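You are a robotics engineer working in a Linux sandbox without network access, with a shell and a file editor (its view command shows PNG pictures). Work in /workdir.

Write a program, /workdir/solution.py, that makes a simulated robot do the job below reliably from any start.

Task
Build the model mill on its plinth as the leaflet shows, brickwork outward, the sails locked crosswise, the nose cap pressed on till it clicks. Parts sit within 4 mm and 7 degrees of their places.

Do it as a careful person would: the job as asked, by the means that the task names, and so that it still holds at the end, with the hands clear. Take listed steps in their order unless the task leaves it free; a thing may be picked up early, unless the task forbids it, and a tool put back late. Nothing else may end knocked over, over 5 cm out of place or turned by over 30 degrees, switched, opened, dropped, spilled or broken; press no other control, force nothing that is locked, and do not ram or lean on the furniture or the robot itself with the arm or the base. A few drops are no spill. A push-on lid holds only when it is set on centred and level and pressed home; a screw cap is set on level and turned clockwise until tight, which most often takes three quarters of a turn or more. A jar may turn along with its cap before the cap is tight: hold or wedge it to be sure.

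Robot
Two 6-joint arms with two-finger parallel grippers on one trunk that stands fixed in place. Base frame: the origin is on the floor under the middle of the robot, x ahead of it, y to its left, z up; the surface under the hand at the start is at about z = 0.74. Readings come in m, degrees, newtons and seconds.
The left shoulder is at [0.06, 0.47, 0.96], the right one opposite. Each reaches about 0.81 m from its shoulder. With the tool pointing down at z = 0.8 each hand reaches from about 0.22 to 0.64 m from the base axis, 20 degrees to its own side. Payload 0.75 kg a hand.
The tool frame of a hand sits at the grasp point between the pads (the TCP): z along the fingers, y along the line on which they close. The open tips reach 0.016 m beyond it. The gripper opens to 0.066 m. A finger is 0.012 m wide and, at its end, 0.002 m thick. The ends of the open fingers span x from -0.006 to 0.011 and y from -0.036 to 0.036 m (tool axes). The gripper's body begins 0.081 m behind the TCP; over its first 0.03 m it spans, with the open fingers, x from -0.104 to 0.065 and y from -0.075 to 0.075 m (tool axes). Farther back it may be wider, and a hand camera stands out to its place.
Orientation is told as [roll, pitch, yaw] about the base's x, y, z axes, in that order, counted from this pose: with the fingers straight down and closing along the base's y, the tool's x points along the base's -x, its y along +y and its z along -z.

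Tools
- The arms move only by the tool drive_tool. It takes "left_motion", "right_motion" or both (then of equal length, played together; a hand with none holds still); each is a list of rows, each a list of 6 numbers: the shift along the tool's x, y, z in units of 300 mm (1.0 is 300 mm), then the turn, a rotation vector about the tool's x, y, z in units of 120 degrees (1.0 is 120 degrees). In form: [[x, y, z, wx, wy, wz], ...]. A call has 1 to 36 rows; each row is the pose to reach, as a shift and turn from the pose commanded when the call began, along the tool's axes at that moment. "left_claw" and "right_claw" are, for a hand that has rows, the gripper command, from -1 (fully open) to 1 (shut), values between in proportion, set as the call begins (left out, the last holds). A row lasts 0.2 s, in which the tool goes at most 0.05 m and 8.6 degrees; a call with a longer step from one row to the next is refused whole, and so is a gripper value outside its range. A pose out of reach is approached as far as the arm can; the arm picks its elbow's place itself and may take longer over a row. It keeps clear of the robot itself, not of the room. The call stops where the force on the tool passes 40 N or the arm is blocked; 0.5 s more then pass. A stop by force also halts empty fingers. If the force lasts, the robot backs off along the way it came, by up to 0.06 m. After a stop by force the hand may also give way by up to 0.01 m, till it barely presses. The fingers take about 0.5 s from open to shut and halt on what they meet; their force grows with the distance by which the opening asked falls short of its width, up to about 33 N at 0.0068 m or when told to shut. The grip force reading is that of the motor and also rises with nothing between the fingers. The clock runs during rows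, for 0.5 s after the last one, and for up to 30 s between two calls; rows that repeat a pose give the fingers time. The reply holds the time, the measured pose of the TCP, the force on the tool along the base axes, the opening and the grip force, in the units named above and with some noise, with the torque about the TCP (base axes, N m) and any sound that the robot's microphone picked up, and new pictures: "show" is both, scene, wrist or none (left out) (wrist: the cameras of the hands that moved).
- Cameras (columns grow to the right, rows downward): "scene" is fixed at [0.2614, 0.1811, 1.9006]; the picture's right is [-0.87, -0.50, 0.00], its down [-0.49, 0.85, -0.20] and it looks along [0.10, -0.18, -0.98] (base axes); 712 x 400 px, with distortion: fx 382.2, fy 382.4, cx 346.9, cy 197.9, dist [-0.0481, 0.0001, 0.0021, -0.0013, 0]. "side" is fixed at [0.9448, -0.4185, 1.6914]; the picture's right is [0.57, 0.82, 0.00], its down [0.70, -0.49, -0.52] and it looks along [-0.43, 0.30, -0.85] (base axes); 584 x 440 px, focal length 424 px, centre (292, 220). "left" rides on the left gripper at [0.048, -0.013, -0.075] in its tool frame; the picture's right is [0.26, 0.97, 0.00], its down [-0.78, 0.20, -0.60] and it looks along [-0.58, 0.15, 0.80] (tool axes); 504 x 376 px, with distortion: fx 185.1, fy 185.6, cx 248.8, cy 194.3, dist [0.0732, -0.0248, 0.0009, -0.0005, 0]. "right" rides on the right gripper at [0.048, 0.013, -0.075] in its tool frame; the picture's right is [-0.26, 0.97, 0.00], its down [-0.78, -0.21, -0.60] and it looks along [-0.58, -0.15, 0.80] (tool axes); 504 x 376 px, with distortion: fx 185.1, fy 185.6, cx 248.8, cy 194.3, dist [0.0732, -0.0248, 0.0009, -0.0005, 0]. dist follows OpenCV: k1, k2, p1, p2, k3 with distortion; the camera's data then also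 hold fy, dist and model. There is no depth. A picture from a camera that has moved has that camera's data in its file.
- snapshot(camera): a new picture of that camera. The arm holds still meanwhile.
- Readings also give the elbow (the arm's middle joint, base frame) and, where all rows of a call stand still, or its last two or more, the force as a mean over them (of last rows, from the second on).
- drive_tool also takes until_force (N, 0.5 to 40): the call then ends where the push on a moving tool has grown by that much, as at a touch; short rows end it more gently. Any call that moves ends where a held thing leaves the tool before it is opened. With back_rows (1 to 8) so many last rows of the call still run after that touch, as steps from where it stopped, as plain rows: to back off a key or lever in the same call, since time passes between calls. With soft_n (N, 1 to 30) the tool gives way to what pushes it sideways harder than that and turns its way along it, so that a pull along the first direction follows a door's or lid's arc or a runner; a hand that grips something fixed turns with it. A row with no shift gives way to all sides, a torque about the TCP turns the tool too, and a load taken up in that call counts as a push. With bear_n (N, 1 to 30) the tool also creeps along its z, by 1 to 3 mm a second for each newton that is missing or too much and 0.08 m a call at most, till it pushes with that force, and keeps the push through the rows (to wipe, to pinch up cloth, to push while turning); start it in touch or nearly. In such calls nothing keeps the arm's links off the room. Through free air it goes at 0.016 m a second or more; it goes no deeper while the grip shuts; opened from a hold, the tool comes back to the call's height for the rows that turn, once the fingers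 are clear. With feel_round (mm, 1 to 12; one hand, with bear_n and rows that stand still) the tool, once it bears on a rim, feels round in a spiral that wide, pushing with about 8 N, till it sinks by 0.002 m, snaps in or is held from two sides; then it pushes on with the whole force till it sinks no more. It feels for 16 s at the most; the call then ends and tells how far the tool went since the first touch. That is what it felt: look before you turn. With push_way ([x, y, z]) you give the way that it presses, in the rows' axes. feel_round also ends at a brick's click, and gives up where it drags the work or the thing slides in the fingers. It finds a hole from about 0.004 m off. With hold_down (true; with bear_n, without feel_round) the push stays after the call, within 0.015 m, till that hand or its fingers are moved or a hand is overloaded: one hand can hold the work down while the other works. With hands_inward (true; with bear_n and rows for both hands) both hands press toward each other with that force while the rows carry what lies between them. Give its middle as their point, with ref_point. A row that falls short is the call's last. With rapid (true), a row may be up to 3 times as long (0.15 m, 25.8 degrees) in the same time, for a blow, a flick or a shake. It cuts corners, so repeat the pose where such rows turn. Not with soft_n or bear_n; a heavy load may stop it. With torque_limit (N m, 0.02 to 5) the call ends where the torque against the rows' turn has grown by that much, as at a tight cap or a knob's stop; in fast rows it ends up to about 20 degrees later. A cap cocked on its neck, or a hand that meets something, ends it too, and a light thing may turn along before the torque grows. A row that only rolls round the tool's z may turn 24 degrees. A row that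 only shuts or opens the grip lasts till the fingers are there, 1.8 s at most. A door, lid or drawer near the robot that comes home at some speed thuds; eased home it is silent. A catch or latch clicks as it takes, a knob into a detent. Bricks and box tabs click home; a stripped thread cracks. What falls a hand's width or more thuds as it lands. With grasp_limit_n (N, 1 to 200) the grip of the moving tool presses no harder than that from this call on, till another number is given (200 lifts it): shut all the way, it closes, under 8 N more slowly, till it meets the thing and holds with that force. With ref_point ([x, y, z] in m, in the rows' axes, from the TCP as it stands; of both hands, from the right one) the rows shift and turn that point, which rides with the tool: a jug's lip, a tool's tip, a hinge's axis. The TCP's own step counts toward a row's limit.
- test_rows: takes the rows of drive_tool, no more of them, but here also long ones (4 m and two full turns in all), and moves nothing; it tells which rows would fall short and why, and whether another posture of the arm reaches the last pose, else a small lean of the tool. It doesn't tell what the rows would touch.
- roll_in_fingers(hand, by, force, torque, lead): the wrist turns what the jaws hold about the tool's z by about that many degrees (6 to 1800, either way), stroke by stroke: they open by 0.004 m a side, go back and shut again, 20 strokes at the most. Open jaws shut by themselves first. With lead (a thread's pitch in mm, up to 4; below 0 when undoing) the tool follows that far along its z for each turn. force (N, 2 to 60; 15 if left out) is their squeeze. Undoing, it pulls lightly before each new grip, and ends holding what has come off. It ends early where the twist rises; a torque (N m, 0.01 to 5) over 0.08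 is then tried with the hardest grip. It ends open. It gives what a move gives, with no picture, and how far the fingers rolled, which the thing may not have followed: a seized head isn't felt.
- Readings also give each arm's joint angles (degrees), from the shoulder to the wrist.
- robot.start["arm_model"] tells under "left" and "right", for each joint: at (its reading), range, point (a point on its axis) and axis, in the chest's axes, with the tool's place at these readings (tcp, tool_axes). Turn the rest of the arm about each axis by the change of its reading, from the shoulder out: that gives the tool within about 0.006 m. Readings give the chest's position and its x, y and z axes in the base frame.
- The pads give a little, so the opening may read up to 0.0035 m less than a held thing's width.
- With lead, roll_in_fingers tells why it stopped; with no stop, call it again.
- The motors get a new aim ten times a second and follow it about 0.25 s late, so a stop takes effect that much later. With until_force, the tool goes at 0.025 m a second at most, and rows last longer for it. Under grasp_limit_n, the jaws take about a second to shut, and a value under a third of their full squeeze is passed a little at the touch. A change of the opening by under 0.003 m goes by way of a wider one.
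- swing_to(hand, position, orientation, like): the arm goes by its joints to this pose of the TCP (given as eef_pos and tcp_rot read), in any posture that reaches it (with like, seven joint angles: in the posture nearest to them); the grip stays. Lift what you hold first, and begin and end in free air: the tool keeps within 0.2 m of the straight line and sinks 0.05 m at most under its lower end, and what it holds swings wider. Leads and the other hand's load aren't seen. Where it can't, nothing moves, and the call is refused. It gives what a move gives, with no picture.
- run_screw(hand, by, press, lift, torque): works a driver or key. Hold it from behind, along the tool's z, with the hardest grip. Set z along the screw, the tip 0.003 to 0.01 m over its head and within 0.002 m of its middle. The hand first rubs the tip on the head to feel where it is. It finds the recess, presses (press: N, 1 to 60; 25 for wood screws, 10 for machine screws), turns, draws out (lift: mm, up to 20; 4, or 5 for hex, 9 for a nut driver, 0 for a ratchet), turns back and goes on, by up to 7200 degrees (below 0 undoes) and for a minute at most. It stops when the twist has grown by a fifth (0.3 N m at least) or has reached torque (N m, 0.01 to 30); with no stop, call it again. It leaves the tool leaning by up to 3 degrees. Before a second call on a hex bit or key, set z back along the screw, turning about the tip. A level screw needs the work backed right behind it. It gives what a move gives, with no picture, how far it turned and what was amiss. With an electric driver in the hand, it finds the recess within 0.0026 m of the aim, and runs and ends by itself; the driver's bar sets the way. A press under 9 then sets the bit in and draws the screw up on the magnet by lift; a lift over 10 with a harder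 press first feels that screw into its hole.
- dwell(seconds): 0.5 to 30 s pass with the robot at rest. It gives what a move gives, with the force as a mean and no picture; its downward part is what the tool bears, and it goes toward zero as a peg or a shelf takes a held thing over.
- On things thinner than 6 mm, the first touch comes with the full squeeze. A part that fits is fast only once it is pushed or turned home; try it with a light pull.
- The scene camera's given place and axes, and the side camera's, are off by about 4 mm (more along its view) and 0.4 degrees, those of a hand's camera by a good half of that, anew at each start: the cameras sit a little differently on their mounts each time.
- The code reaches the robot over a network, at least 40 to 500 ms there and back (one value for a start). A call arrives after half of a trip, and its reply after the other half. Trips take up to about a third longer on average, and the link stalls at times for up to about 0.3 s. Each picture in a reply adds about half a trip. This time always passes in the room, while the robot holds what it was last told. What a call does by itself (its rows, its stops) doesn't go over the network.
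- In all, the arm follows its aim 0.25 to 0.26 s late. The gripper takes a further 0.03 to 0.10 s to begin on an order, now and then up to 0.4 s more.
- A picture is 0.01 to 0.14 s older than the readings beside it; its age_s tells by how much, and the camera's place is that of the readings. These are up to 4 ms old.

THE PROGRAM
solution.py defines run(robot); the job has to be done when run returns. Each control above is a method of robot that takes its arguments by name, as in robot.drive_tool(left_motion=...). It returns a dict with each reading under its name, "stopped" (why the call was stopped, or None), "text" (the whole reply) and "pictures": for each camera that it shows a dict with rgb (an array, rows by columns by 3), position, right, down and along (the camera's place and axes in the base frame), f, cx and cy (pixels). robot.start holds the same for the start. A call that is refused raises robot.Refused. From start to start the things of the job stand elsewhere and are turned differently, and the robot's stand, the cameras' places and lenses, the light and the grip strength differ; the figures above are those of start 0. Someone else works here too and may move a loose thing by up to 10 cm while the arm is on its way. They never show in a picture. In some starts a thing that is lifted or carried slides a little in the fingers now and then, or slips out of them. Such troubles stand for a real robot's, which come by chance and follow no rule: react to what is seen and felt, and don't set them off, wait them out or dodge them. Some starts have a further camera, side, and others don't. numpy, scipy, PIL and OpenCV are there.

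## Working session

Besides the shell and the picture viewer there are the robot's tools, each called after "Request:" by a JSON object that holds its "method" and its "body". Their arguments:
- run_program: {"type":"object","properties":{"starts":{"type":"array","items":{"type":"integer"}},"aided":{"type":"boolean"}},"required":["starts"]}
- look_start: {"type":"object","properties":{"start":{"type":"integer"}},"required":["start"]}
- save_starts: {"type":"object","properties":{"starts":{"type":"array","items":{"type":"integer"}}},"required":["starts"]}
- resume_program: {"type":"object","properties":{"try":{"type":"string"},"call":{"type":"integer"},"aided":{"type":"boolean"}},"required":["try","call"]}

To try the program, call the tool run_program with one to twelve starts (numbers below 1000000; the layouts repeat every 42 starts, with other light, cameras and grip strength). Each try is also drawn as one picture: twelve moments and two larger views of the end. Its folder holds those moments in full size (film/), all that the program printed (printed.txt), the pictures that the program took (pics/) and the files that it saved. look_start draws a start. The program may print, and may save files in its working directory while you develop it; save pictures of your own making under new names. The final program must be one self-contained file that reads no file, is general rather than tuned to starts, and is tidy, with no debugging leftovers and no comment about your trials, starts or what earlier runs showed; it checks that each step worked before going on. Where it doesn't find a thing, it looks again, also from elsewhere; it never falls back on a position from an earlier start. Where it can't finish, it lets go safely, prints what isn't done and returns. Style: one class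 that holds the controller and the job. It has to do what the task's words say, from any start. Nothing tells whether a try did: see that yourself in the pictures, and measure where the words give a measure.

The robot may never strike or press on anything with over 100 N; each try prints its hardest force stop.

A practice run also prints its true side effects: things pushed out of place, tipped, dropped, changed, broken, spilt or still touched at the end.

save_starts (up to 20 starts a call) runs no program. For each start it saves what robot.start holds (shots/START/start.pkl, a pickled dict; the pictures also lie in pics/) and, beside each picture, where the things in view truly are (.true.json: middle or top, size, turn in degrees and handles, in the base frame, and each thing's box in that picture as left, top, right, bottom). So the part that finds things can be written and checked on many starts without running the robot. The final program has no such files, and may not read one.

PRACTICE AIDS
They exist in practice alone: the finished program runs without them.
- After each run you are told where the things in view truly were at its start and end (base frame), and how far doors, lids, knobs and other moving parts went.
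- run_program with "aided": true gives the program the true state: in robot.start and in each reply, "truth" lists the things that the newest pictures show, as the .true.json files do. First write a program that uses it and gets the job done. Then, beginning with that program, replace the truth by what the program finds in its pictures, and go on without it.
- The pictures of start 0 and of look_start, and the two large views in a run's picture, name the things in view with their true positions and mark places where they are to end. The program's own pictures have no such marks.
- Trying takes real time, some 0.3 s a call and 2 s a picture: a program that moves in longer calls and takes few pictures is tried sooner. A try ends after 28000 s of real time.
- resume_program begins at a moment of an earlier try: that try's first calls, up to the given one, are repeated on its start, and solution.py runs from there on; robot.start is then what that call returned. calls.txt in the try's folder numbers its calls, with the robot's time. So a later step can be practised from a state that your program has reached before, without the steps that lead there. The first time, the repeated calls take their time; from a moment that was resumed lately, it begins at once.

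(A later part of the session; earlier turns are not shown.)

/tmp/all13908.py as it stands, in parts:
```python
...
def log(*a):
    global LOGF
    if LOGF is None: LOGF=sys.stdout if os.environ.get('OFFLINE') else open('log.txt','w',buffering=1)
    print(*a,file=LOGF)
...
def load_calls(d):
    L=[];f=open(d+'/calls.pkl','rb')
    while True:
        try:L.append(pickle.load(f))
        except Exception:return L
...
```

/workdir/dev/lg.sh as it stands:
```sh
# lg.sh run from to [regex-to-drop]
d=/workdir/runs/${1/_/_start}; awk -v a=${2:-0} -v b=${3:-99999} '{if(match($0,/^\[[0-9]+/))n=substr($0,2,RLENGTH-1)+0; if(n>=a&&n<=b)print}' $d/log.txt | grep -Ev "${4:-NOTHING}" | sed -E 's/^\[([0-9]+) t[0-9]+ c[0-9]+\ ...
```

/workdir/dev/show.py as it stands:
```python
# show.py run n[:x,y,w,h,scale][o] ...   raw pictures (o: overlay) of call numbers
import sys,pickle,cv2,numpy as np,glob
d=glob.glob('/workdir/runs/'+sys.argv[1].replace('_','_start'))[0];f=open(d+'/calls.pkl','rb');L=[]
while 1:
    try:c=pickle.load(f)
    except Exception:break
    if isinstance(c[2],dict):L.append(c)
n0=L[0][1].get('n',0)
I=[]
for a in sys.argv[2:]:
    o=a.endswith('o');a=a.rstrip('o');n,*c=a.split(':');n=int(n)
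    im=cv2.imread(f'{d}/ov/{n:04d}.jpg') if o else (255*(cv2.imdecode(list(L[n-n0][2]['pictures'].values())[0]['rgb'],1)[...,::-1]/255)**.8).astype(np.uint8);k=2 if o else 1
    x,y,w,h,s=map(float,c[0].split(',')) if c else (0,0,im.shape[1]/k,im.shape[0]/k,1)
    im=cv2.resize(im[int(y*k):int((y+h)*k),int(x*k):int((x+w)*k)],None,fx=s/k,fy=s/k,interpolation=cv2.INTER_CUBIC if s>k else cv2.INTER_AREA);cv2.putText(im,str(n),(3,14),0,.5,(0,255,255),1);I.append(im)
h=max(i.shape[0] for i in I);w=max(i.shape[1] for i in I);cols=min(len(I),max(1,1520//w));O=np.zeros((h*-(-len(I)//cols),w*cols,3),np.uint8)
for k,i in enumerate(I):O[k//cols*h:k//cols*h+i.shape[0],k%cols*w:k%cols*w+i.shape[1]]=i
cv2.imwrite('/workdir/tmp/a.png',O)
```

View /workdir/tmp/a.png

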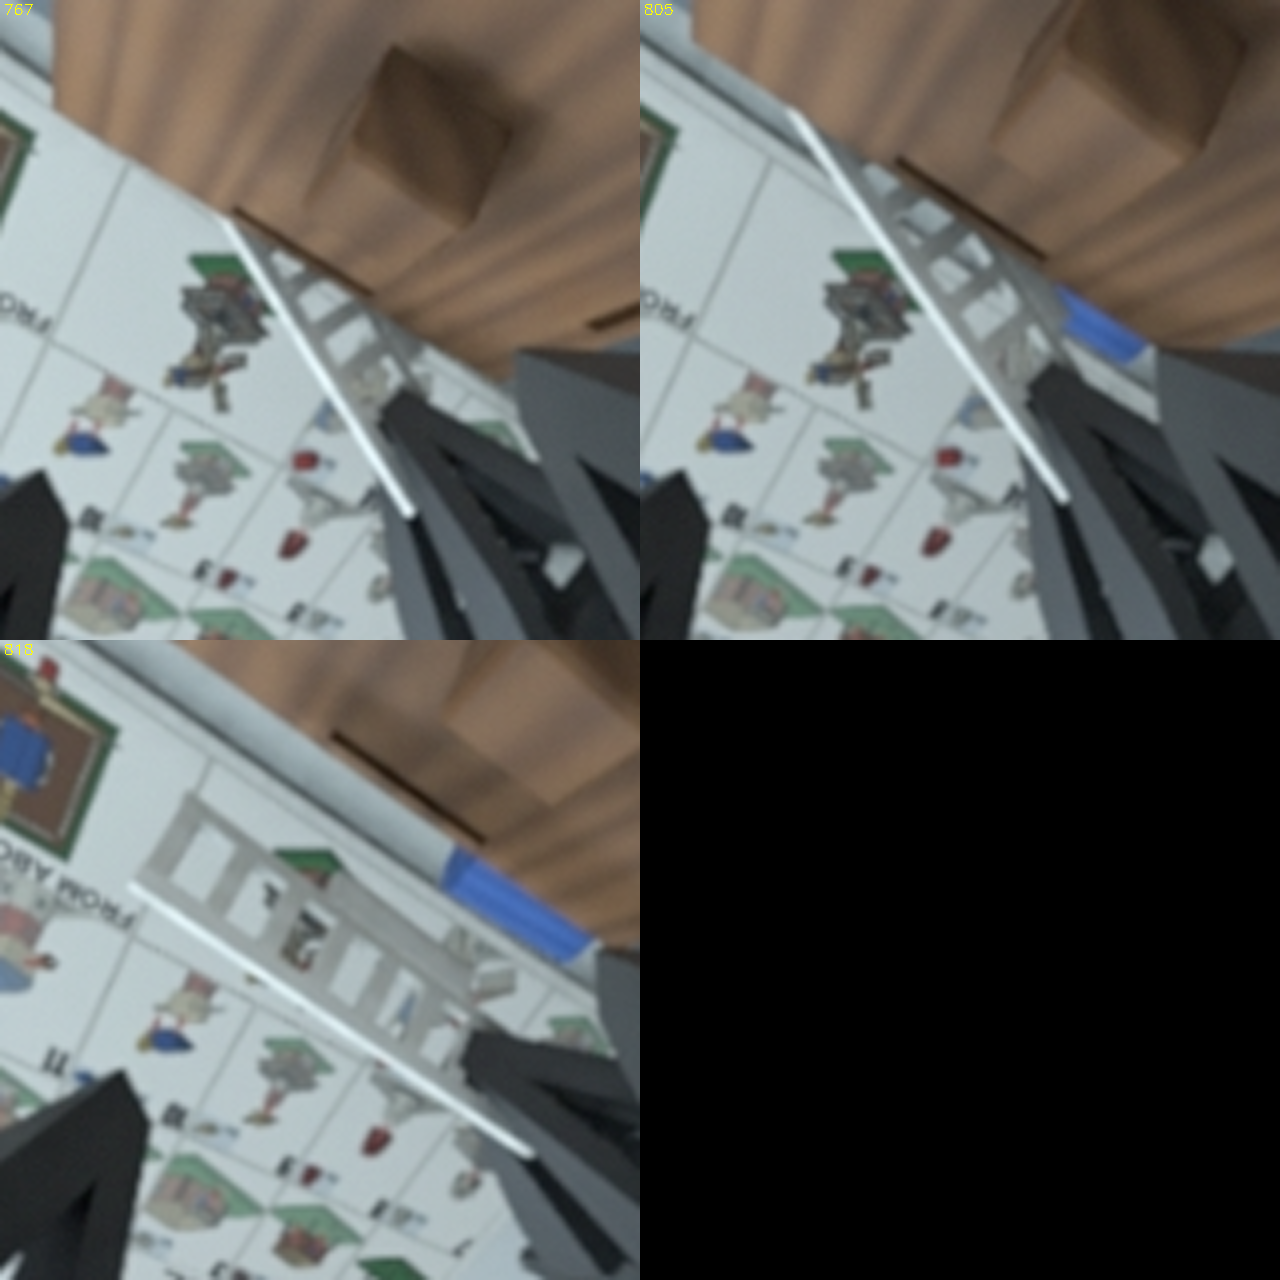

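```bash
cd /workdir; cat src/c_pictures.py; sed -n 1,110p src/g_search.py
```

```text
# ---------------------------------------------------------------- pictures

DIRECTIONS = 8
CONTRAST = np.array([[0.33, 0.34, 0.33], [0.8, -0.8, 0], [0.4, 0.4, -0.8]], np.float32)
TONES = np.array([[1 / 3, 1 / 3, 1 / 3], [1, -1, 0], [0.5, 0.5, -1]], np.float32)
SOFTNESS = np.array([0.2, 0.07, 0.07], np.float32)


def camera_pose(picture):
    return frames_of(np.array(picture["position"], float), np.array(picture["down"]), np.array(picture["along"], float))


def view_of(picture, mat_colour):
    """A picture with its lens, and room for what is worked out from it."""
    rgb = np.asarray(picture["rgb"], np.uint8)
    return Record(rgb=rgb, size=np.array(rgb.shape[1::-1]), distances=None, tints={},
                  mat_colour=mat_colour, focal=(picture["f"], picture.get("fy", picture["f"])),
                  centre=(picture["cx"], picture["cy"]), distortion=picture.get("dist", [0] * 5))


def project(view, points):
    """Pixels of points given in the camera's axes; those out of sight land far outside."""
    x, y = points[..., 0], points[..., 1]
    depth = np.maximum(points[..., 2], 0.2 * np.sqrt(x * x + y * y) + 1e-9)
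    x, y = x / depth, y / depth
    k1, k2, p1, p2, _ = view.distortion
    square = np.minimum(x * x + y * y, 3.2)
    gain = 1 + square * (k1 + k2 * square) + 2 * (p1 * y + p2 * x)
    pixels = np.empty(points.shape[:-1] + (2,), points.dtype)
    pixels[..., 0] = (x * gain + p2 * square) * view.focal[0] + view.centre[0]
    pixels[..., 1] = (y * gain + p1 * square) * view.focal[1] + view.centre[1]
    return pixels


def in_picture(view, pixels, border=3):
    return ((pixels > border) & (pixels < view.size - 1 - border)).all(-1)


def sample(image, pixels, method=cv2.INTER_LINEAR):
    grid = pixels.reshape(len(pixels), -1, 2).astype(np.float32)
    values = cv2.remap(image, grid, None, method, borderMode=cv2.BORDER_REPLICATE)
    return values.reshape(pixels.shape[:-1] + image.shape[2:])


def tint_of(view, colours):
    """How well (0 to 1) each pixel matches one of the named colours."""
    for name in set(colours) - set(view.tints):
        logs = np.log((np.arange(256)[:, None] + 8) / (view.mat_colour + 8)).astype(np.float32)
        tones = cv2.transform(cv2.LUT(view.rgb, logs[None]), TONES / SOFTNESS[:, None])
        low, high = np.array(COLOURS[name], np.float32).T / SOFTNESS
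        view.tints[name] = np.uint8(255 * np.exp(np.square(tones - np.clip(tones, low, high)) @ np.full(3, -0.5, np.float32)))
    return np.maximum.reduce([view.tints[name] for name in colours]) if colours else None


def in_sight(view, points, blockers):
    """Which points, in the camera's axes, are in the picture and behind neither a thing nor an arm."""
    seen = in_picture(view, project(view, points)) & (points[:, 2] > 0.01)
    blockers = [*view.fingers, *blockers]
    balls = np.array([*((*carry(at, other.centre), other.radius) for other, at in blockers), *view.arms])
    along = unit(points) @ balls[:, :3].T
    nearest = np.clip(along, 0, np.linalg.norm(points, axis=1, keepdims=True))
    crossed = np.sum(balls[:, :3] ** 2, 1) + nearest * (nearest - 2 * along) < balls[:, 3] ** 2
    seen &= ~crossed[:, len(blockers):].any(1)
    for (other, at), near in zip(blockers, crossed.T):
        doubt = seen & near
        if doubt.any():
            seen[doubt] = ~hides(other, at, np.zeros(3), points[doubt])
    return seen


def visible_edges(view, model, frame, blockers=(), most=200):
    """Points on the model's edges that the camera sees; poses are in the camera's axes."""
    sight = unit(inverse(frame)[:3, 3] - model.points)
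    first, second = np.sum(model.first * sight, 1), np.sum(model.second * sight, 1)
    outline = (first > 0) != (second > 0)
    facing = np.minimum(first, second)
    chosen = np.nonzero(outline | (model.kind == SHARP) & (facing > 0.1) | (model.kind == DRAWN) & (facing > 0.25))[0]
    points = carry(frame, model.points[chosen])
    pixels = project(view, points)
    stride = project(view, points + model.along[chosen] @ frame[:3, :3].T * model.step[chosen, None]) - pixels
    lengths = np.linalg.norm(stride, axis=1) * in_picture(view, pixels)
    gap = max(2.0, lengths.sum() / most)
    few = np.nonzero(np.diff(np.floor(np.r_[0, np.cumsum(lengths)] / gap)))[0]
    few = few[in_sight(view, points[few], [(model, frame), *blockers])]
    chosen, points, pixels = chosen[few], points[few], pixels[few]
    normals = unit(stride[few])[:, ::-1] * [1, -1]
    outward = (model.first[chosen] + model.second[chosen]) @ frame[:3, :3].T
    normals[np.sum((project(view, points + outward * 1e-4) - pixels) * normals, 1) < 0] *= -1
    crease = ~outline[chosen] & (model.kind[chosen] == SHARP)
    return Record(points=model.points[chosen], pixels=pixels, normals=normals, outline=outline[chosen], crease=crease,
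                  weight=np.where(crease, 0.4, 1), length=np.maximum(lengths[few], gap).sum())


def edge_rates(view, edges, frame):
    """Pixels by which each edge point moves along its normal for a twist of the model."""
    points = carry(frame, edges.points)
    pixels = project(view, points)
    slope = np.stack([np.sum((project(view, points + axis * 1e-6) - pixels) * edges.normals, 1) * 1e6
                      for axis in frame[:3, :3].T], 1)
    return np.c_[slope, np.cross(edges.points, slope)]


def find_edges(view, edges, reach, tint=None):
    """The three best steps in colour along each edge point's normal: offsets (pixels) and qualities."""
    offsets = np.arange(-2 * reach - 3, 2 * reach + 4) / 2
    across = edges.pixels[:, None] + offsets[:, None] * edges.normals[:, None]
    along = edges.normals[:, None, ::-1] * [1, -1]
    profile = np.mean([sample(view.rgb, across + along * side, cv2.INTER_CUBIC) for side in (-1, 0, 1)], 0) @ CONTRAST.T
    steps = np.linalg.norm(profile[:, 3:] + profile[:, 2:-1] - profile[:, 1:-2] - profile[:, :-3], axis=2) / 2
    before, here, after = steps[:, :-2], steps[:, 1:-1], steps[:, 2:]
    peak = (here > before) & (here >= after) & (here > 1.6)
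    where = offsets[2:-3] + 0.25 + 0.25 * (before - after) / np.minimum(before - 2 * here + after, -1e-6) * peak
    strength = here / (profile[:, 2:-3, 0] + 25)
    quality = peak * strength ** 2 / (strength ** 2 + np.where(edges.crease, 0.035, 0.06)[:, None] ** 2)
    if tint is not None:
        inside = sample(tint, edges.pixels[:, None] + (where[..., None] - 1.6) * edges.normals[:, None])
        quality = quality * np.where((edges.outline | edges.crease)[:, None], 0.12 + 0.88 * inside / 255, 1)
    best = np.argsort(-quality * np.exp(-0.5 * (where / reach) ** 2), axis=1)[:, :3]
    return np.take_along_axis(where, best, 1), np.take_along_axis(quality, best, 1)


def edge_distances(view):
    """For each direction and pixel, the distance in quarter pixels to the nearest edge that faces that way."""
    if view.distances is None:
        smooth = cv2.GaussianBlur(view.rgb @ CONTRAST.T, (0, 0), 0.6)
        dx, dy = (cv2.Scharr(smooth, -1, *order, scale=1 / 32) for order in ((1, 0), (0, 1)))
        xx, yy, xy = (dx * dx).sum(2), (dy * dy).sum(2), (dx * dy).sum(2)
        angle = 0.5 * np.arctan2(2 * xy, xx - yy)
        size = np.sqrt(xx + yy)
        thin = cv2.Canny(*[(20 * size * part(angle)).astype(np.int16) for part in (np.cos, np.sin)], 25, 40, L2gradient=True)
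        edge = (thin > 0) & (size > 0.024 * (smooth[..., 0] + 25))
        turns = angle * DIRECTIONS / np.pi
        facing = [np.abs((turns - k + DIRECTIONS / 2) % DIRECTIONS - DIRECTIONS / 2) < 0.95 for k in range(DIRECTIONS)]
        distances = [cv2.distanceTransform(np.uint8(~(edge & way)), cv2.DIST_L2, 3) for way in facing]
        view.distances = np.uint8(np.minimum(distances, 60) * 4)
    return view.distances


def look_up(view, maps, pixels, *layer):
    column, row = (np.minimum(np.maximum(pixels[..., k] + 0.5, 0), view.rgb.shape[1 - k] - 1).astype(np.int32) for k in (0, 1))
    return maps[(*layer, row, column)]


def edge_support(view, edges, pixels, tolerance, tint=None):
    """How well (0 to 1) the picture bears out each edge point if it lay at the given pixels."""
    direction = np.rint(np.arctan2(edges.normals[:, 1], edges.normals[:, 0]) * DIRECTIONS / np.pi).astype(int) % DIRECTIONS
    support = np.maximum(1 - look_up(view, edge_distances(view), pixels, direction) / (4.0 * tolerance), 0)
    if tint is not None:
        inside = look_up(view, tint, pixels - edges.normals * (1 + 0.25 * tolerance))
        support = support * np.where(edges.outline | edges.crease, 0.15 + 0.85 * inside / 255, 1)
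    return support


def rough_move(model, sights, edges, covariance, blur, random):
    """Samples moves of the model, ever closer to those that the pictures bear out."""
    best = np.zeros(6)
    for count, tolerance in zip((500, 200, 150, 150, 150), np.geomspace(np.clip(blur, 3, 9), 2.5, 5)):
        twists = random.multivariate_normal(best, covariance, count, check_valid="ignore")
        twists[0] = best
        moves = np.concatenate([rotation(twists[:, 3:]), twists[:, :3, None]], 2)
        scores = 0
        for (view, frame, _), seen in zip(sights, edges):
            pixels = project(view, carry(frame, carry_each(moves, seen.points)).astype(np.float32))
            scores = scores + edge_support(view, seen, pixels, tolerance, tint_of(view, model.colours)) @ seen.weight
        leaders = twists[np.argsort(-scores)[:20]]
        best, covariance = leaders[0], np.cov(leaders.T)
    return nudged(np.eye(4), best)


def align(model, sights, covariance, random):
    """Lays a model on its pictures. A sight is (view, the pose expected in the camera's axes, what may hide it).
    Gives the model's move, what the pictures tell about it, and the share of its edges that they bear out."""
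    def edges_after(move, most):
        return [visible_edges(view, model, frame @ move, blockers, most) for view, frame, blockers in sights]

    fit = Record(move=np.eye(4), information=np.zeros((6, 6)), score=0.0, length=0.0)
    edges = edges_after(fit.move, 220)
    if sum(len(seen.points) for seen in edges) < 10:
        return fit
    rates = np.vstack([edge_rates(view, seen, frame) for (view, frame, _), seen in zip(sights, edges)])
    blur = np.sqrt(np.mean(np.sum(rates @ covariance * rates, 1)))
    widths = (1.6, 1.0, 0.7, 0.7)
    if blur > 1.5:
        fit.move = rough_move(model, sights, edges_after(fit.move, 130), covariance * 1.5, blur, random)
        widths = (3.0, 2.2, 2.0) + widths
    prior = np.linalg.inv(covariance)
    for width in widths:
        if blur > 1.5 and width in (3.0, 1.6):
            edges = edges_after(fit.move, 220)
        information, pull, borne, total = np.zeros((6, 6)), np.zeros(6), 0.0, 1e-9
        for (view, frame, _), seen in zip(sights, edges):
            if len(seen.points):
                seen.pixels = project(view, carry(frame @ fit.move, seen.points))
                offsets, quality = find_edges(view, seen, int(2 * width + 2), tint_of(view, model.colours))
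                shares = quality * np.exp(-0.5 * (offsets / width) ** 2)
                borne, total = borne + shares.max(1) ** 0.7 @ seen.weight, total + seen.weight.sum()
                shares *= (seen.weight * min(1, 30 / len(shares)) / (shares.sum(1) + 0.15) / 0.6 ** 2)[:, None]
                rates = edge_rates(view, seen, frame @ fit.move)
                information += rates.T * shares.sum(1) @ rates
                pull += rates.T @ np.sum(shares * offsets, 1)
        step = np.linalg.solve(prior + information, pull - prior @ twist_between(np.eye(4), fit.move))
        fit = Record(move=nudged(fit.move, step), information=information, score=borne / total,
                     length=sum(seen.length for seen in edges))
    return fit


def paint_match(model, sights):
    """How well (0 to 1) the model's painted patches show their colours, going by the worst group of them."""
    matches = []
    for group in model.patches:
        found = []
        for (points, normal, colours, wanted), (view, frame, blockers) in itertools.product(group, sights):
            spots = carry(frame, points * MM)
            seen = in_sight(view, spots, blockers) & (unit(spots) @ frame[:3, :3] @ normal < -0.25)
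            found += list(1 - np.abs(wanted - look_up(view, tint_of(view, colours), project(view, spots[seen])) / 255))
        matches += [min(np.mean(found) / 0.55, 1)] if len(found) > 3 else []
    return min(matches, default=1.0)
    # ------------------------------------------------------------ finding things

    def refine(self, thing, guess, deviations, views):
        """Lays the model of a fixed thing on the pictures; gives its score and pose."""
        fit = align(thing.model, [self.sight(view, guess, thing) for view in views], np.diag(deviations ** 2), self.random)
        return fit.score, guess @ fit.move

    def find_mat(self):
        """Finds the green plinth and the mat that it stands on; the mat's pose then anchors the estimate."""
        spots = level_grid((0.2, 0.85), (-0.45, 0.45), 5 * MM) + Z * (TABLE_HEIGHT + MAT_THICKNESS)
        for camera in (self.cameras + [arm.camera for arm in self.arms]) * 2:
            view = self.snapshot(camera)
            pixels = project(view, carry(inverse(view.pose), spots + PLINTH_ON_MAT[:3, 3]))
            green = cv2.blur(np.float32(look_up(view, tint_of(view, ("green",)), pixels)), (30, 30))
            guess = pose(spots.reshape(-1, 3)[green.argmax()]) @ PLINTH_ON_MAT
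            score, frame = self.refine(self.plinth, guess, spread((6, 6, 1), (0.1, 0.1, 2)), [view])
            if score > DOUBTFUL:
                _, frame = self.refine(self.mat, frame @ inverse(PLINTH_ON_MAT), spread((3, 3, 1), (0.1, 0.1, 1)), [view])
                self.put(self.mat, frame, spread(0, 0))
                self.put(self.plinth, frame @ PLINTH_ON_MAT, spread((0.6, 0.6, 0.3), (0.1, 0.1, 0.4)))
                self.room = [(shape(SURROUNDINGS, pitch=500), frame), (shape(ROBOT_STAND, pitch=500), np.eye(4))]
                self.track(view, self.mat, needed=DOUBTFUL)
                return
        raise Trouble("the plinth was not found")

    def guesses(self, view, thing, frames, shifts, tolerance):
        """For each pose, its best shift and how well the picture bears that out; the best come first."""
        back, blockers = inverse(view.pose), self.sight(view, frames[0], thing)[2]
        tint, found = tint_of(view, thing.model.colours), []
        for frame in frames:
            edges = visible_edges(view, thing.model, back @ frame, blockers, 110)
            pixels = project(view, np.float32(carry(back @ frame, edges.points) + (shifts @ back[:3, :3].T)[:, None]))
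            scores = edge_support(view, edges, pixels, tolerance, tint) @ edges.weight / (edges.weight.sum() + 4)
            found.append((scores.max(), shifted(frame, shifts[scores.argmax()])))
        return sorted(found, key=lambda guess: -guess[0])

    def find_leaflet(self, views):
        """Places the leaflet's easel, which the arms have to keep clear of; unseen, it is taken to be close by."""
        frames = [self.mat.value @ place(240, 0, -11, yaw) for yaw in range(-18, 19, 3)]
        shifts = level_grid((-0.07, 0.09), (-0.18, 0.18), 7 * MM).reshape(-1, 3)
        best = DOUBTFUL, self.mat.value @ place(190, 0, -11)
        for _, guess in [guess for view in views for guess in self.guesses(view, self.leaflet, frames, shifts, 3)[:2]]:
            best = max(best, self.refine(self.leaflet, guess, spread(4, 1), views), key=lambda choice: choice[0])
        self.put(self.leaflet, best[1], spread(0, 0))

    def ground(self, points, but, ceiling=np.inf):
        """The height of the table, or of what is on it, at the places of the points."""
        heights = np.full(len(points), self.mat.value[2, 3] - MAT_THICKNESS)
        for thing in self.things():
            if thing not in (but, self.leaflet) and not thing.holder:
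                near = np.linalg.norm((points - self.middle(thing))[:, :2], axis=1) < thing.model.radius
                if near.any():
                    heights[near] = np.maximum(heights[near], top_of(thing.model, thing.value, points[near], ceiling))
        return heights

    def relief(self, thing, spot, reach):
        """A quick stand-in for `ground` around a spot at which the thing is."""
        pitch, half = 2 * MM, thing.model.radius + reach
        grid = spot + level_grid((-half, half), (-half, half), pitch)
        heights = self.ground(grid.reshape(-1, 3), thing, spot[2] + 30 * MM).reshape(grid.shape[:2])
        return lambda points: heights[tuple(np.clip(np.int32((points - grid[0, 0])[:, :2] / pitch + 0.5), 0, len(grid) - 1).T)]

    def ways_to_lie(self, thing, spot, reach):
        """Poses that the thing may have within reach of a spot."""
        model = thing.model
        count = max(24 // sum(like[2, 2] > 0 for like in model.likenesses), 1)
        around = spot + level_grid(*[span(2 * model.radius + reach)] * 2, 4 * MM).reshape(-1, 3)
        ground = self.relief(thing, spot, reach)
        heights = ground(around[np.linalg.norm(around - spot, axis=1) < model.radius + reach / 2])
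        uneven, frames = np.ptp(heights) > 2 * MM, []
        for rest in model.rests:
            for turn in spins(24)[:count if abs(rest[2, 2]) > 0.99 else 24, :3, :3] @ rest:
                frame = pose(spot - turn @ model.centre, turn)
                kept = [shifted(frame, Z * (np.median(heights) - carry(frame, model.corners)[:, 2].min()))]
                for shift in np.array([0 * X, X, -X, Y, -Y]) * 0.6 * reach if uneven else ():
                    new = come_to_rest(model, shifted(frame, shift), ground)
                    if all(np.abs(carry(new - old, model.corners)[:, 2]).max() > 5 * MM for old in kept):
                        kept.append(new)
                frames += kept
        return frames, uneven

    def unexplained(self, view, thing):
        """The pixels that show none of the other known things."""
        free = np.ones(view.rgb.shape[:2], np.uint8)
        bare = 1 if thing.model.colours[0] == "white" else 2  # the mat's label counts as bare mat unless the thing is white too
        for other, frame in view.fingers + self.blockers(view, thing):
            for solid in other.solids[bare if other is self.mat.model else 0:]:
                corners = carry(frame, solid)
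                if corners[:, 2].min() > 0:
                    cv2.fillConvexPoly(free, cv2.convexHull(np.int32(project(view, corners))), 0)
        return cv2.erode(free, np.ones((3, 3), np.uint8), iterations=2 if view.camera.holder else 1)

    def likely_spots(self, thing, views, count):
        """Places on the table where the pictures show the thing's colour among edges, and no known thing."""
        model, pitch = thing.model, 5 * MM
        spots = carry(self.mat.value, level_grid(*TABLE_AREA, pitch))
        heights = self.ground(spots.reshape(-1, 3), thing).reshape(spots.shape[:2])
        spots[..., 2] = cv2.medianBlur(np.float32(heights), 5) + (model.high - model.low).min() / 2
        total, weights = 0, 0.05
        for view in views:
            points = carry(inverse(view.pose), spots)
            pixels, scale = project(view, points), view.focal[0] / np.linalg.norm(points, axis=2)
            seen = in_sight(Record(**{**vars(view), "fingers": []}), points.reshape(-1, 3), []).reshape(scale.shape)
            steep = np.maximum(unit(view.pose[:3, 3] - spots)[..., 2], 0) ** 2
            free = self.unexplained(view, thing)
            weight = seen * look_up(view, free, pixels) * np.minimum(scale * MM, 1) * steep
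            distances = np.array([cv2.distanceTransform(layer | 1 - free, cv2.DIST_L2, 3) for layer in edge_distances(view)])
            busy = np.mean(look_up(view, distances, pixels, slice(None)) < 0.8 * scale * min(model.radius, 30 * MM) + 1, 0)
            total = total + weight * busy ** 3 * look_up(view, tint_of(view, model.colours[:1]), pixels) / 255
            weights = weights + weight
```

```bash
cd /workdir; cat dev/off.py; cat > tmp/ws.py <<'EOF'
import glob,re,collections
# watcher's score at the first look of each fit, and how the fit went
rows=[]
for d in sorted(glob.glob('runs/02[268]_start*')):
    L=open(d+'/log.txt').read().splitlines()
    for i,l in enumerate(L):
        m=re.match(r'\[(\d+).*\]  fit (.*) (left|right) \[',l)
        if not m: continue
        own=m[3][0]; ws=[];os_=[];n=0;res='?'
        for k in L[i+1:]:
            if 'DONE' in k: res='ok';break
            if 'TROUBLE' in k: res='FAIL';break
            if 'lined' in k:n+=1
            mm=re.match(r'.*look (\w) (.*)',k)
            if mm and n<1:
                toks=mm[2].split()
                sc=float(toks[-1].split(':')[1]) if toks else 0
                (os_ if mm[1]==own else ws).append(sc)
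        rows.append((d[5:],m[1],m[2],ws,os_,n,res))
print(len(rows))
for r in rows:
    if not r[3] or min(r[3])<.5: print(*r)
EOF
python3 tmp/ws.py
```

```text
import os,sys
os.environ['OFFLINE']='1';os.environ['OMP_NUM_THREADS']='1';os.environ['OPENBLAS_NUM_THREADS']='1'
sys.path.insert(0,'/workdir');import mk
_fn=f'/tmp/all{os.getpid()}.py';_s=mk.source()+open('/workdir/dev/harness.py').read();open(_fn,'w').write(_s);exec(compile(_s,_fn,'exec'))
def use(n): exec(compile(open(f'/workdir/dev/{n}.py').read(),f'/workdir/dev/{n}.py','exec'),globals());return globals()
def free_survey(cls,d,upto=999):
    b=cls(Replay(d));R=b.robot;done=set();b.views=[]
    while R.i+1<len(R.L) and R.n<upto:
        k,kw,r=R.L[R.i+1]
        if k!='snapshot':b.note(getattr(R,k)());continue
        c=[c for c in b.cameras+[a.camera for a in b.arms] if c.name==kw['camera']][0]
        if c.holder and c not in done:done.add(c);b.calibrate_camera(c.holder)
        elif not b.mat.known:b.find_mat();b.find_leaflet([b.look(c) for c in b.cameras])
        else:b.views.append(b.look(c))
    return b
def _hook(t,e,tb):
    for f in traceback.extract_tb(tb)[-4:]:print(' ',f.name,f.lineno,f.line[:150])
    print(t.__name__,e)
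sys.excepthook=_hook
698
022_start100 1035 nose cap [0.77, 0.44] [0.63, 0.63] 1 ok
022_start101 432 doorstep [0.36, 0.26] [0.86, 0.81] 1 ok
022_start104 351 doorstep [0.39, 0.41] [0.85, 0.64] 1 ok
022_start104 589 right railing [0.62, 0.46] [0.69, 0.69] 3 ok
022_start104 839 fantail [0.4, 0.68] [0.5, 0.5] 2 ok
022_start104 1090 nose cap [0.69, 0.43] [0.48, 0.43] 1 ok
022_start107 356 doorstep [0.34, 0.21] [0.77, 0.66] 1 ok
022_start110 365 doorstep [0.34, 0.28] [0.8, 0.74] 1 ok
022_start110 527 left railing [0.45, 0.58] [0.73, 0.73] 1 ok
022_start113 537 doorstep [0.39, 0.6] [0.88, 0.74] 0 FAIL
022_start117 332 doorstep [0.44, 0.32] [0.84, 0.69] 1 ok
022_start88 342 doorstep [0.57, 0.4] [0.65, 0.59] 1 ok
022_start89 369 doorstep [0.38, 0.22] [0.84, 0.58] 1 ok
026_start126 360 doorstep [0.47, 0.4] [0.69, 0.66] 1 ok
026_start128 325 doorstep [0.29, 0.25] [0.92, 0.84] 1 ok
026_start128 1075 nose cap [0.66, 0.4] [0.55, 0.6] 1 ok
026_start136 393 doorstep [0.35, 0.24] [0.83, 0.68] 1 ok
026_start136 663 left railing [0.43, 0.43] [0.6, 0.57] 2 ok
026_start138 352 doorstep [0.4, 0.4] [0.87, 0.82] 1 ok
026_start138 507 left railing [0.48, 0.61] [0.73, 0.7] 1 ok
026_start144 298 doorstep [0.34, 0.13] [0.91, 0.83] 1 ok
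026_start151 382 doorstep [0.31, 0.29] [0.75, 0.8] 1 FAIL
026_start153 497 right railing [0.56, 0.44] [0.59, 0.49] 1 FAIL
026_start162 389 doorstep [0.43, 0.43] [0.61, 0.64] 1 ok
026_start164 268 doorstep [0.46, 0.64] [0.9, 0.71] 1 ok
026_start165 969 nose cap [0.35, 0.82] [0.63, 0.65] 1 ok
028_start140 298 doorstep [0.39, 0.39] [0.9, 0.74] 1 ok
028_start148 256 door wall [] [] 0 FAIL
028_start148 345 doorstep [0.44, 0.32] [0.8, 0.57] 1 ok
028_start152 748 back railing [0.34, 0.25] [0.55, 0.56] 8 FAIL
028_start154 432 doorstep [0.39, 0.3] [0.9, 0.77] 1 ok
028_start156 479 back railing [0.29] [0.79] 0 FAIL
028_start157 242 doorstep [0.55, 0.47] [0.75, 0.8] 1 ok
028_start166 189 right window wall [0.34, 0.7] [0.8, 0.78] 8 FAIL
028_start166 577 doorstep [0.38, 0.33] [0.71, 0.67] 1 ok
028_start166 617 deck [] [] 0 FAIL
028_start167 307 doorstep [0.32, 0.26] [0.89, 0.84] 1 ok
028_start167 457 left railing [0.49, 0.46] [0.72, 0.69] 1 ok
028_start167 490 right railing [0.74, 0.42] [0.53, 0.46] 1 ok
028_start289 436 doorstep [0.28, 0.26] [0.63, 0.62] 2 ok
028_start289 790 narrow storey [] [] 0 FAIL
028_start331 565 left railing [0.45, 0.52] [0.74, 0.73] 1 ok
```

```bash
cd /workdir; cat dev/harness.py; cat mk.py; cat dev/exp_full.py; sed -n 110,250p src/g_search.py
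```

```text
import pickle,time,os,sys,gzip,resource,traceback
np.set_printoptions(precision=2,suppress=True,linewidth=170)
cv2.setNumThreads(1)
LOGF=None
def log(*a):
    global LOGF
    if LOGF is None: LOGF=sys.stdout if os.environ.get('OFFLINE') else open('log.txt','w',buffering=1)
    print(*a,file=LOGF)
def mmdeg(t): return (t/spread(1,1)).round(1)
class Rec:
    def __init__(s,r):
        s.r=r;s.start=r.start;s.Refused=r.Refused;s.n=0;s.t=0;s.truth={};s.f=open('calls.pkl','wb');s.save('start',{},r.start)
    def save(s,k,kw,r):
        if isinstance(r,dict):
            s.t=r.get('time',s.t);r=dict(r);r['pictures']={c:{**p,'rgb':cv2.imencode('.png',np.asarray(p['rgb'],np.uint8),[cv2.IMWRITE_PNG_COMPRESSION,1])[1]} for c,p in (r.get('pictures') or {}).items()}
            for l in r.get('text','').split('\n'):
                if any(w in l for w in('sound','click','thud','heard')): log('   SOUND',s.n,l)
        pickle.dump((k,kw,r),s.f);s.f.flush()
    def __getattr__(s,k):
        def call(**kw):
            try:r=getattr(s.r,k)(**kw)
            except s.Refused as e:s.save(k,kw,str(e));log('REFUSED',k,e);raise
            s.n+=1;s.save(k,kw,r);return r
        return call
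def load_calls(d):
    L=[];f=open(d+'/calls.pkl','rb')
    while True:
        try:L.append(pickle.load(f))
        except Exception:return L
def unpack(r): return {**r,'pictures':{c:{**p,'rgb':cv2.imdecode(p['rgb'],1)} for c,p in r['pictures'].items()}}
class Diverged(BaseException):pass
class Replay:
    class Refused(Exception):pass
    def __init__(s,d,n=0):
        s.L=[c for c in load_calls(d)];s.start=unpack(s.L[0][2]);s.n=n;s.t=0
        s.i=[i for i,c in enumerate(s.L) if isinstance(c[2],dict)][n]
    def __getattr__(s,k):
        def call(**kw):
            s.i+=1
            if s.i>=len(s.L):raise Diverged('end')
            k0,kw0,r=s.L[s.i]
            if k0!=k or kw0.get('camera')!=kw.get('camera'):raise Diverged(f'call {s.n+1}: {k} {kw.get("camera")} vs {k0} {kw0.get("camera")}')
            if isinstance(r,str):raise s.Refused(r)
            s.n+=1;s.t=r.get('time',s.t);return unpack(r)
        return call
class Pk(pickle.Pickler):
    def persistent_id(s,o):
        if o is Record:return 'Record'
        if isinstance(o,Record) and id(o) in s.models:return s.models[id(o)]
def model_table(b):
    T={t.name:t.model for t in(b.mat,b.plinth,b.leaflet)};T.update({s.name:s.model for s in b.steps});T.update(f0=b.fingers[0],f1=b.fingers[1]);return T
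def save_state(b,fn,**more):
    with open(fn,'wb') as f:
        p=Pk(f,2);p.models={id(m):n for n,m in model_table(b).items()};p.dump({**{k:v for k,v in vars(b).items() if k not in('robot','steps','views')},**more})
def load_state(b,fn):
    T=model_table(b);T['Record']=Record;u=pickle.Unpickler(open(fn,'rb'));u.persistent_load=lambda k:T[k];vars(b).update(u.load())
def slim(v): return Record(**{**vars(v),'image':None,'distances':None,'tints':{}})
def overlay(b,v,sc=2,only=None,crop=None):
    o=cv2.resize((255*(v.rgb[...,::-1]/255)**.75).astype(np.uint8),None,fx=sc,fy=sc,interpolation=cv2.INTER_CUBIC)
    for t in b.things() if only is None else only:
        _,f,bl=b.sight(v,b.where(t),t);e=visible_edges(v,t.model,f,bl,2000)
        for p,ol in zip(e.pixels,e.outline):cv2.circle(o,tuple(np.rint(((p+.5)*sc-.5)*16).astype(int).tolist()),12,(255,0,255) if ol else (255,255,0),-1,cv2.LINE_AA,4)
    if crop is not None:
        c=project(v,carry(inverse(v.pose),crop[0]));w,h=crop[1:];x,y=np.clip(c-[w,h],0,v.size-[2*w,2*h]);o=o[int(y*sc):int(y*sc)+int(2*h*sc),int(x*sc):int(x*sc)+int(2*w*sc)]
    return o
def montage(I,cols,out):
    h=max(i.shape[0] for i in I);w=max(i.shape[1] for i in I);O=np.zeros((h*((len(I)+cols-1)//cols),w*cols,3),np.uint8)
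    for k,i in enumerate(I):O[k//cols*h:k//cols*h+i.shape[0],k%cols*w:k%cols*w+i.shape[1]]=i
    cv2.imwrite(out,O)
def short(t): return ''.join(w[:4] for w in t.name.replace('window ','').split())
import sys,glob
def source(final=False):
    P=[open(f).read().strip('\n') for f in sorted(glob.glob('/workdir/src/*.py'))]
    s=''.join(('\n\n' if p.startswith(' ') else '\n\n\n')*(i>0)+p for i,p in enumerate(P))+'\n'
    return ''.join(l for l in s.splitlines(True) if not(final and '# DEV' in l))
if __name__=='__main__':
    a=sys.argv[1:]
    s=source(not a)+''.join(open(f'/workdir/dev/{n}.py').read() for n in (['harness']+a if a else []))
    open('/workdir/solution.py','w').write(s);compile(s,'s','exec');print(len(s.splitlines()),'lines')
def run(robot):
    b=Dev(Rec(robot));guarded(b,b.build)
            weights = weights + weight
        blur = 0.3 * model.radius / pitch
        likelihood = cv2.GaussianBlur(np.float32(total / weights), (0, 0), blur, borderType=cv2.BORDER_CONSTANT)
        room = self.clearance(np.insert(spots.reshape(-1, 1, 3), 3, 0, 2), [thing, self.mat], furniture=False)
        likelihood[room.reshape(scale.shape) < 0.5 * min(model.radius, 24 * MM)] *= 0.5
        likelihood[(np.abs(carry(inverse(self.leaflet.value), spots) - 0.2 * X) < 0.21).all(2)] = 0
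        for spot in thing.false_spots:
            likelihood[np.linalg.norm(spots - spot, axis=2) < 25 * MM] *= 0.2
        self.likelihood = likelihood.copy()  # DEV
        for _ in range(count):
            best = np.unravel_index(likelihood.argmax(), likelihood.shape)
            if likelihood[best] > 0.02:
                yield spots[best]
            likelihood[np.linalg.norm(spots - spots[best], axis=2) < max(model.radius, 30 * MM)] = 0

    def judge(self, thing, guess, deviations, views):
        """Refines a guess in the pictures that show it best; gives its score and pose."""
        model = thing.model
        sights = [self.sight(view, guess, thing) for view in self.best_views(thing, carry(guess, model.centre), views)]
        factor = adjoint(pose(model.centre, guess[:3, :3].T)) * deviations
        fit = align(model, sights, factor @ factor.T, self.random)
        frame = guess @ fit.move
        paint = paint_match(model, [self.sight(view, frame, thing) for view in views if model.patches])
        for other in self.things():
            if other is not thing:
                inside = depth_outside(model.planes, carry(inverse(frame) @ self.where(other), other.model.skin)) < -3.5 * MM
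                if inside.sum() > 2 or np.linalg.norm(carry(frame, model.centre) - self.middle(other)) < 9 * MM:
                    return 0, frame
        return fit.score * (0.3 + 0.7 * paint) * fit.length / (fit.length + 10), frame

    def best_views(self, thing, centre, views):
        def worth(view):
            points = carry(inverse(view.pose), centre + box(1, 1, (0, 0.5)) * thing.model.radius)
            seen = in_sight(view, points, self.sight(view, pose(centre), thing)[2])
            return seen.mean() ** 2 * view.focal[0] / np.linalg.norm(points[0])

        worths = np.array([worth(view) for view in views])
        return [views[k] for k in np.argsort(-worths)[:3] if worths[k] > 0.3 * worths.max()]

    def identify(self, thing, spot, views):
        """The best of the ways in which the thing may lie at about that spot: its score and pose."""
        model, best = thing.model, (0, None)
        reach = max(0.4 * model.radius, 13 * MM)
        frames, uneven = self.ways_to_lie(thing, spot, reach)
        deviations = spread(3, (5, 5, 6)) if uneven else spread((3, 3, 1.5), (2.5, 2.5, 6))
        masks = {view: self.unexplained(view, thing) for view in self.best_views(thing, spot, views)}
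        for view in list(masks)[:1]:
            tolerance = max(2.5, 0.14 * model.radius * view.focal[0] / np.linalg.norm(spot - view.pose[:3, 3]))
            shifts = level_grid((-reach, reach), (-reach, reach), reach / 5).reshape(-1, 3)
            guesses, tried = self.guesses(view, thing, frames, shifts, tolerance), []
            for score, guess in guesses:
                repeated = any(((old @ model.likenesses) * guess)[:, :3, :3].sum((1, 2)).max() > 2.86 for old in tried)
                if score > max(0.2, 0.7 * guesses[0][0]) and len(tried) < 8 and not repeated:
                    tried.append(guess)
                    score, frame = self.judge(thing, guess, deviations, views)
                    new = max(look_up(seen, mask, project(seen, carry(inverse(seen.pose) @ frame, model.skin))).mean()
                              for seen, mask in masks.items())
                    best = max(best, (score * min(new / 0.6, 1), frame), key=lambda choice: choice[0])
        return best

    def find(self, thing, views, needed, anywhere):
        """Looks for a part in the pictures: in its holders, then all over the table."""
        choices = [self.judge(thing, self.mat.value @ holder, spread(1.5, 1.5), views) for holder in thing.holders]
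        choices = [(score + 0.1, frame) for score, frame in choices if score > DOUBTFUL] + [(0, None)]
        for spot in self.likely_spots(thing, views, 5) if anywhere and max(score for score, _ in choices) < SURE + 0.1 else ():
            choices.append(self.identify(thing, spot, views))
            if choices[-1][0] > SURE + 0.2:
                break
        score, frame = max(choices, key=lambda choice: choice[0])
        thing.score = score  # DEV
        if score > needed:
            self.put(thing, frame, spread(2, min(0.1 / thing.model.radius, 5)))
            thing.doubts = int(score < SURE + 0.15)

    def find_missing(self, views):
        """Looks for the large parts first; they then help to place the pictures in which the rest is sought."""
        def rank(thing):
            return len(thing.holders) < 4, -thing.model.radius, "door" not in thing.name

        for thing in sorted(self.parts, key=rank):
            if not thing.known and thing.model.radius > 30 * MM:
                self.find(thing, views, SURE + 0.1, anywhere=len(thing.holders) < 4)
        self.study_again(views)
        for thing in sorted(self.parts, key=lambda thing: -thing.model.radius):
            if not thing.known:
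                self.find(thing, views, SURE - 0.1, anywhere=True)

    def look_over(self, spots, distance):
        """Pictures of places on the table from above, each by the hand on that side."""
        views = []
        for spot in spots:
            arm = self.arms[int(spot[1] < self.mat.value[1, 3] / 2)]
            if np.linalg.norm((self.other(arm).tool[:3, 3] - spot)[:2]) < 0.25:
                self.go_home(self.other(arm))
            if self.face(arm, spot, [distance, distance + 0.04], lambda ways: 5 * (1 - ways[:, 2])):
                views.append(self.look(arm.camera))
        return views

    def survey(self):
        for arm in self.arms:
            self.regain_aim(arm)
            self.calibrate_camera(arm)
            self.go_home(arm)
        self.find_mat()
        self.find_leaflet([self.look(camera) for camera in self.cameras])
        views = [self.look(camera) for camera in self.cameras]
        for arm in self.arms:
            for way in ((0, 0.3, 1), (-1, -0.3, 0.7), (0.2, 1, 0.6), (-0.6, 0.6, 1)):
                way = unit(np.multiply(way, (1, arm.side, 1)))
                if self.face(arm, self.plinth.value[:3, 3], [0.11, 0.14], lambda ways: 6 * (1 - ways @ way)):
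                    view = self.snapshot(arm.camera)
                    self.track(view, self.plinth, SLACKS[:1] * 6, needed=SURE + 0.1)
                    self.study(view)
            views += self.look_over(carry(self.mat.value, np.array([(x, y * arm.side, 0) for x, y in SURVEY]) * MM), 0.17)
            self.go_home(arm)
            self.calibrate_camera(arm)
        self.views = views  # DEV
        self.find_missing(views)
        for thing in self.parts:
            if not thing.known or thing.doubts and thing.model.radius < 30 * MM:
                with contextlib.suppress(Trouble):
                    self.locate(thing)

    def search(self, thing):
        """Looks for a lost part: at likely spots, then all over the table, from where it last was outward."""
        for arm in self.arms:
            self.go_home(arm)
            if not arm.load:
                self.set_gap(arm, WIDEST)
        last = np.r_[self.middle(thing)[:2], self.mat.value[2, 3]]
        views = [self.look(camera) for camera in self.cameras]
        everywhere = carry(self.mat.value, np.array([(x, y * side, 0) for x, y in SURVEY for side in (1, -1)]) * MM)
        for spots in [*self.likely_spots(thing, views, 3), last], everywhere:
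            for spot in sorted(spots, key=lambda spot: np.linalg.norm(spot - last)):
                views += self.look_over([spot], 0.15)
                self.find(thing, views[-2:], SURE + 0.1, anywhere=True)
                if thing.known:
                    return
        self.find(thing, views, SURE - 0.1, anywhere=True)
        if not thing.known:
            raise Trouble(f"the {thing.name} was not found")
```

```bash
cd /workdir; bash dev/lg.sh 028_156 385 500 'zzzz'
```

```text
385 look r plin:.82 deck:.84
387 lined [.5 .1 12.3 -.1 0 .3]
389 look r plin:.84 deck:.87
389 saw [-.5 1.2 1.1 .5 .1 .1] v0 [-.3 1.5 1.2] base [0 -.3 -.3 -.4 -.1 -.1]
391 look r plin:.83 deck:.87
391 saw [1.2 -.5 .9 .6 -.1 0] v0 [1.3 -.2 .8] base [0 -.4 -.4 -.5 -.1 -.1]
395 look l doorwall:.30 plin:.52 deck:.76
396 look r plin:.79 deck:.85
396 left [1.2 -.7 .8 .1 0 .2] base [.1 -.2 -.2 -.1 -.1 -.1]
396 DONE deck [1.2 -.7 .8 .1 0 .2]
396 STEP back railing
396 take right right railing cost 9 w 4 slant 0 at [-38.6 0 17] dir [.7 0 -.7]
400 look r righrail:.60
404 look r righrail:.62
406 look r righrail:.53
412 drawn 0 [-.62 -.76 10.81]
413 drawn .7 [ 1.62  .98 15.6 ]
415 look r righrail:.58
415 took gap 2.9 2.9 [-1.5 2 -.5 -4.3 -6.8 -5.5]
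415 change pass [-114.4 -107.5 155.1] up [.6 .4 .7]
421 look r righrail:.69
425 look l righrail:.55
425 take left right railing cost 9 w 4 slant 0 at [12.9 0 17] dir [-1 0 0]
428 look l righrail:.48
433 look l righrail:.31
433 took gap 2.9 16.9 
433 TROUBLE the right railing is not where the hand is add/fetch/change_grasp/change_grasp/take/take/close_on
435 STEP back railing
435 change pass [-112.1 -38.9 153.4] up [.1 .3 .9]
439 look r righrail:.55
442 look l righrail:.41
442 take left right railing cost 9 w 4 slant 0 at [0 0 17] dir [-1 0 0]
447 look l backrail:.47 righrail:.40
447 took gap 2.9 16.9 
447 TROUBLE the right railing is not where the hand is add/fetch/change_grasp/change_grasp/take/take/close_on
449 STEP back railing
449 change pass [-110.8 -42.3 153.4] up [-.3 .2 .9]
453 look r righrail:.75
457 look l righrail:.48
457 take left right railing cost 9 w 4 slant 0 at [0 0 17] dir [-1 0 0]
461 look l righrail:.20
461 took gap 2.9 16.9 
461 TROUBLE the right railing is not where the hand is add/fetch/change_grasp/change_grasp/take/take/close_on
463 STEP back railing
463 change pass [-113.7 29 94.1] up [-.1 .5 .8]
469 look r righrail:.78
473 look l righrail:.63
473 take left right railing cost 9 w 4 slant 0 at [12.9 0 17] dir [-1 0 0]
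477 look l head:.31 righrail:.34
477 took gap 2.9 16.7 
477 TROUBLE the right railing is not where the hand is add/fetch/change_grasp/change_grasp/take/take/close_on
479 STEP back railing
479 fit back railing right [26.9 66.7 32.9 51 63.3 -86.7]
484 look l deck:.68 righrail:.29
485 look r deck:.85 righrail:.79
487 TROUBLE stopped in row 4 (right hand): the force on the tool passed its limit at 40 N (the readings are from after the stop); the commanded pose is now the measured o
488 STEP back railing
488 change pass [-108.2 35.7 163.6] up [-.7 .4 -.5]
493 look r righrail:.81
496 look l righrail:.49
496 take left right railing cost 9 w 4 slant 0 at [12.9 0 17] dir [.3 0 1]
499 look l righrail:.47
```

```bash
cd /workdir; python3 dev/show.py 028_156 425o 433o 457o 473o 484o 485o; bash dev/lg.sh 028_156 499 540 'zzzz'; python3 - <<'EOF'
import sys;sys.path.insert(0,'dev')
from off import *
L=[c for c in load_calls('runs/028_start156') if isinstance(c[2],dict)]
for n in (480,483,486,487,488):
    k,kw,r=L[n];print(n,k,{a:np.array(b)*[300,300,300,120,120,120] for a,b in kw.items() if 'motion' in a} if n>484 else '', r['text'][:900] if n in (486,487) else '')
EOF
```

```text
499 look l righrail:.47
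501 look l righrail:.41
506 look l righrail:.30
512 look l righrail:.37
512 took gap 2.8 2.5 [1.5 5.1 -.1 .1 0 .2]
512 change pass [-110.3 -103.3 102] up [-1 0 -.3]
516 look l leftrail:.43 backrail:.48 righrail:.42
519 look r righrail:.73
519 take right right railing cost 9 w 4 slant 0 at [-25.7 0 17] dir [1 0 -.3]
523 look r righrail:.90
526 look r righrail:.62
528 look r righrail:.65
536 look r lighsail:.44 righrail:.55
536 took gap 3.1 3.1 [.3 .8 1.2 .2 .5 -1.5]
536 fit back railing right [25 68.3 44.2 82 59.8 -110.1]
480 drive_tool  
483 drive_tool  
486 drive_tool {'right_motion': array([[ 8.54, -0.63,  3.57, -1.52, -2.66, -0.35],
       [10.72, -1.13,  5.79, -2.62, -5.23, -0.97],
       [10.72, -1.13,  5.79, -2.62, -5.23, -0.97],
       [ 7.65,  0.11,  6.03, -2.68, -5.12, -0.86]])} time: 946.1
left_eef_pos: [0.5023, -0.0072, 0.9042]
left_tcp_rot: [-42.7, -34.0, 60.6]
left_wrist_force: [2.6, -3.4, 0.8]
left_torque: [0.03, 0.09, 0.0]
left_finger_gap: 0.0661
left_finger_force: 0.1
left_joint angles: [59.5, 50.7, 0.0, 54.4, -54.9, 58.2, 130.0]
left_elbow: [0.196, 0.2394, 1.1033]
right_eef_pos: [0.5956, -0.043, 0.9041]
right_tcp_rot: [-13.5, -56.2, 107.9]
right_wrist_force: [-18.1, -8.5, 7.9]
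right_torque: [-0.12, 0.05, 0.02]
right_finger_gap: 0.003
right_finger_force: 32.8
right_joint angles: [25.6, 66.9, 0.0, 25.0, 55.4, 68.9, -87.2]
right_elbow: [0.3283, -0.3405, 1.0215]
right joints allow a turn about the tool's z of: [260.0, -80.0]
chest position: [-0.0, 0.0, 0.96]
chest axes: [[1.0, 0.0, 0.0], [0.0, 1.0, 0.0], [0.0, 0.0, 1.0]]
487 drive_tool {'right_motion': array([[-5.13, -0.4 , -2.57,  0.26, -0.18, -0.49],
       [ 6.48,  3.4 ,  4.53, -0.63,  0.18,  0.73],
       [ 2.13,  1.15,  2.37, -0.27,  0.04,  0.3 ],
       [ 2.13,  1.15,  2.37, -0.27,  0.04,  0.3 ],
       [ 4.95,  1.52,  3.14, -0.32,  0.14,  0.43]])} time: 947.4
left_eef_pos: [0.5024, -0.0074, 0.9045]
left_tcp_rot: [-42.9, -33.9, 60.7]
left_wrist_force: [2.8, -3.6, 0.5]
left_torque: [0.07, 0.1, 0.05]
left_finger_gap: 0.0661
left_finger_force: 0.0
left_joint angles: [59.5, 50.7, 0.0, 54.5, -55.0, 58.1, 130.2]
left_elbow: [0.196, 0.2394, 1.1033]
right_eef_pos: [0.5952, -0.0431, 0.9095]
right_tcp_rot: [-13.7, -56.1, 108.1]
right_wrist_force: [7.0, 3.0, 0.0]
right_torque: [-0.06, 0.1, 0.04]
right_finger_gap: 0.003
right_finger_force: 33.0
right_joint angles: [25.6, 66.7, 0.0, 24.5, 55.2, 69.4, -86.6]
right_elbow: [0.3327, -0.3416, 1.0242]
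right joints allow a turn about the tool's z of: [260.0, -80.0]
chest position: [-0.0, 0.0, 0.96]
chest axes: [[1.0, 0.0, 0.0], [0.0, 1.0, 0.0], [0.0, 0.0, 1.0]]
stops so far: 1, the hardest at 40 N
stopped in row 4 (right hand): the force on the tool passed its limit at 40 N (the readings are from afte
488 drive_tool {'right_motion': array([[-14.93,  -1.51,  -5.44,   1.14,   0.27,  -0.47],
       [ -8.84,   0.22,  -1.6 ,   1.26,   1.5 ,   0.24],
       [ -2.79,   1.95,   2.23,   1.39,   2.73,   0.94],
       [  3.24,   3.66,   6.06,   1.51,   3.94,   1.65],
       [  9.25,   5.37,   9.9 ,   1.64,   5.16,   2.37],
       [  9.25,   5.37,   9.9 ,   1.64,   5.16,   2.37],
       [ 16.87,   5.27,  12.25,   1.41,   5.24,   2.61]])} 
```

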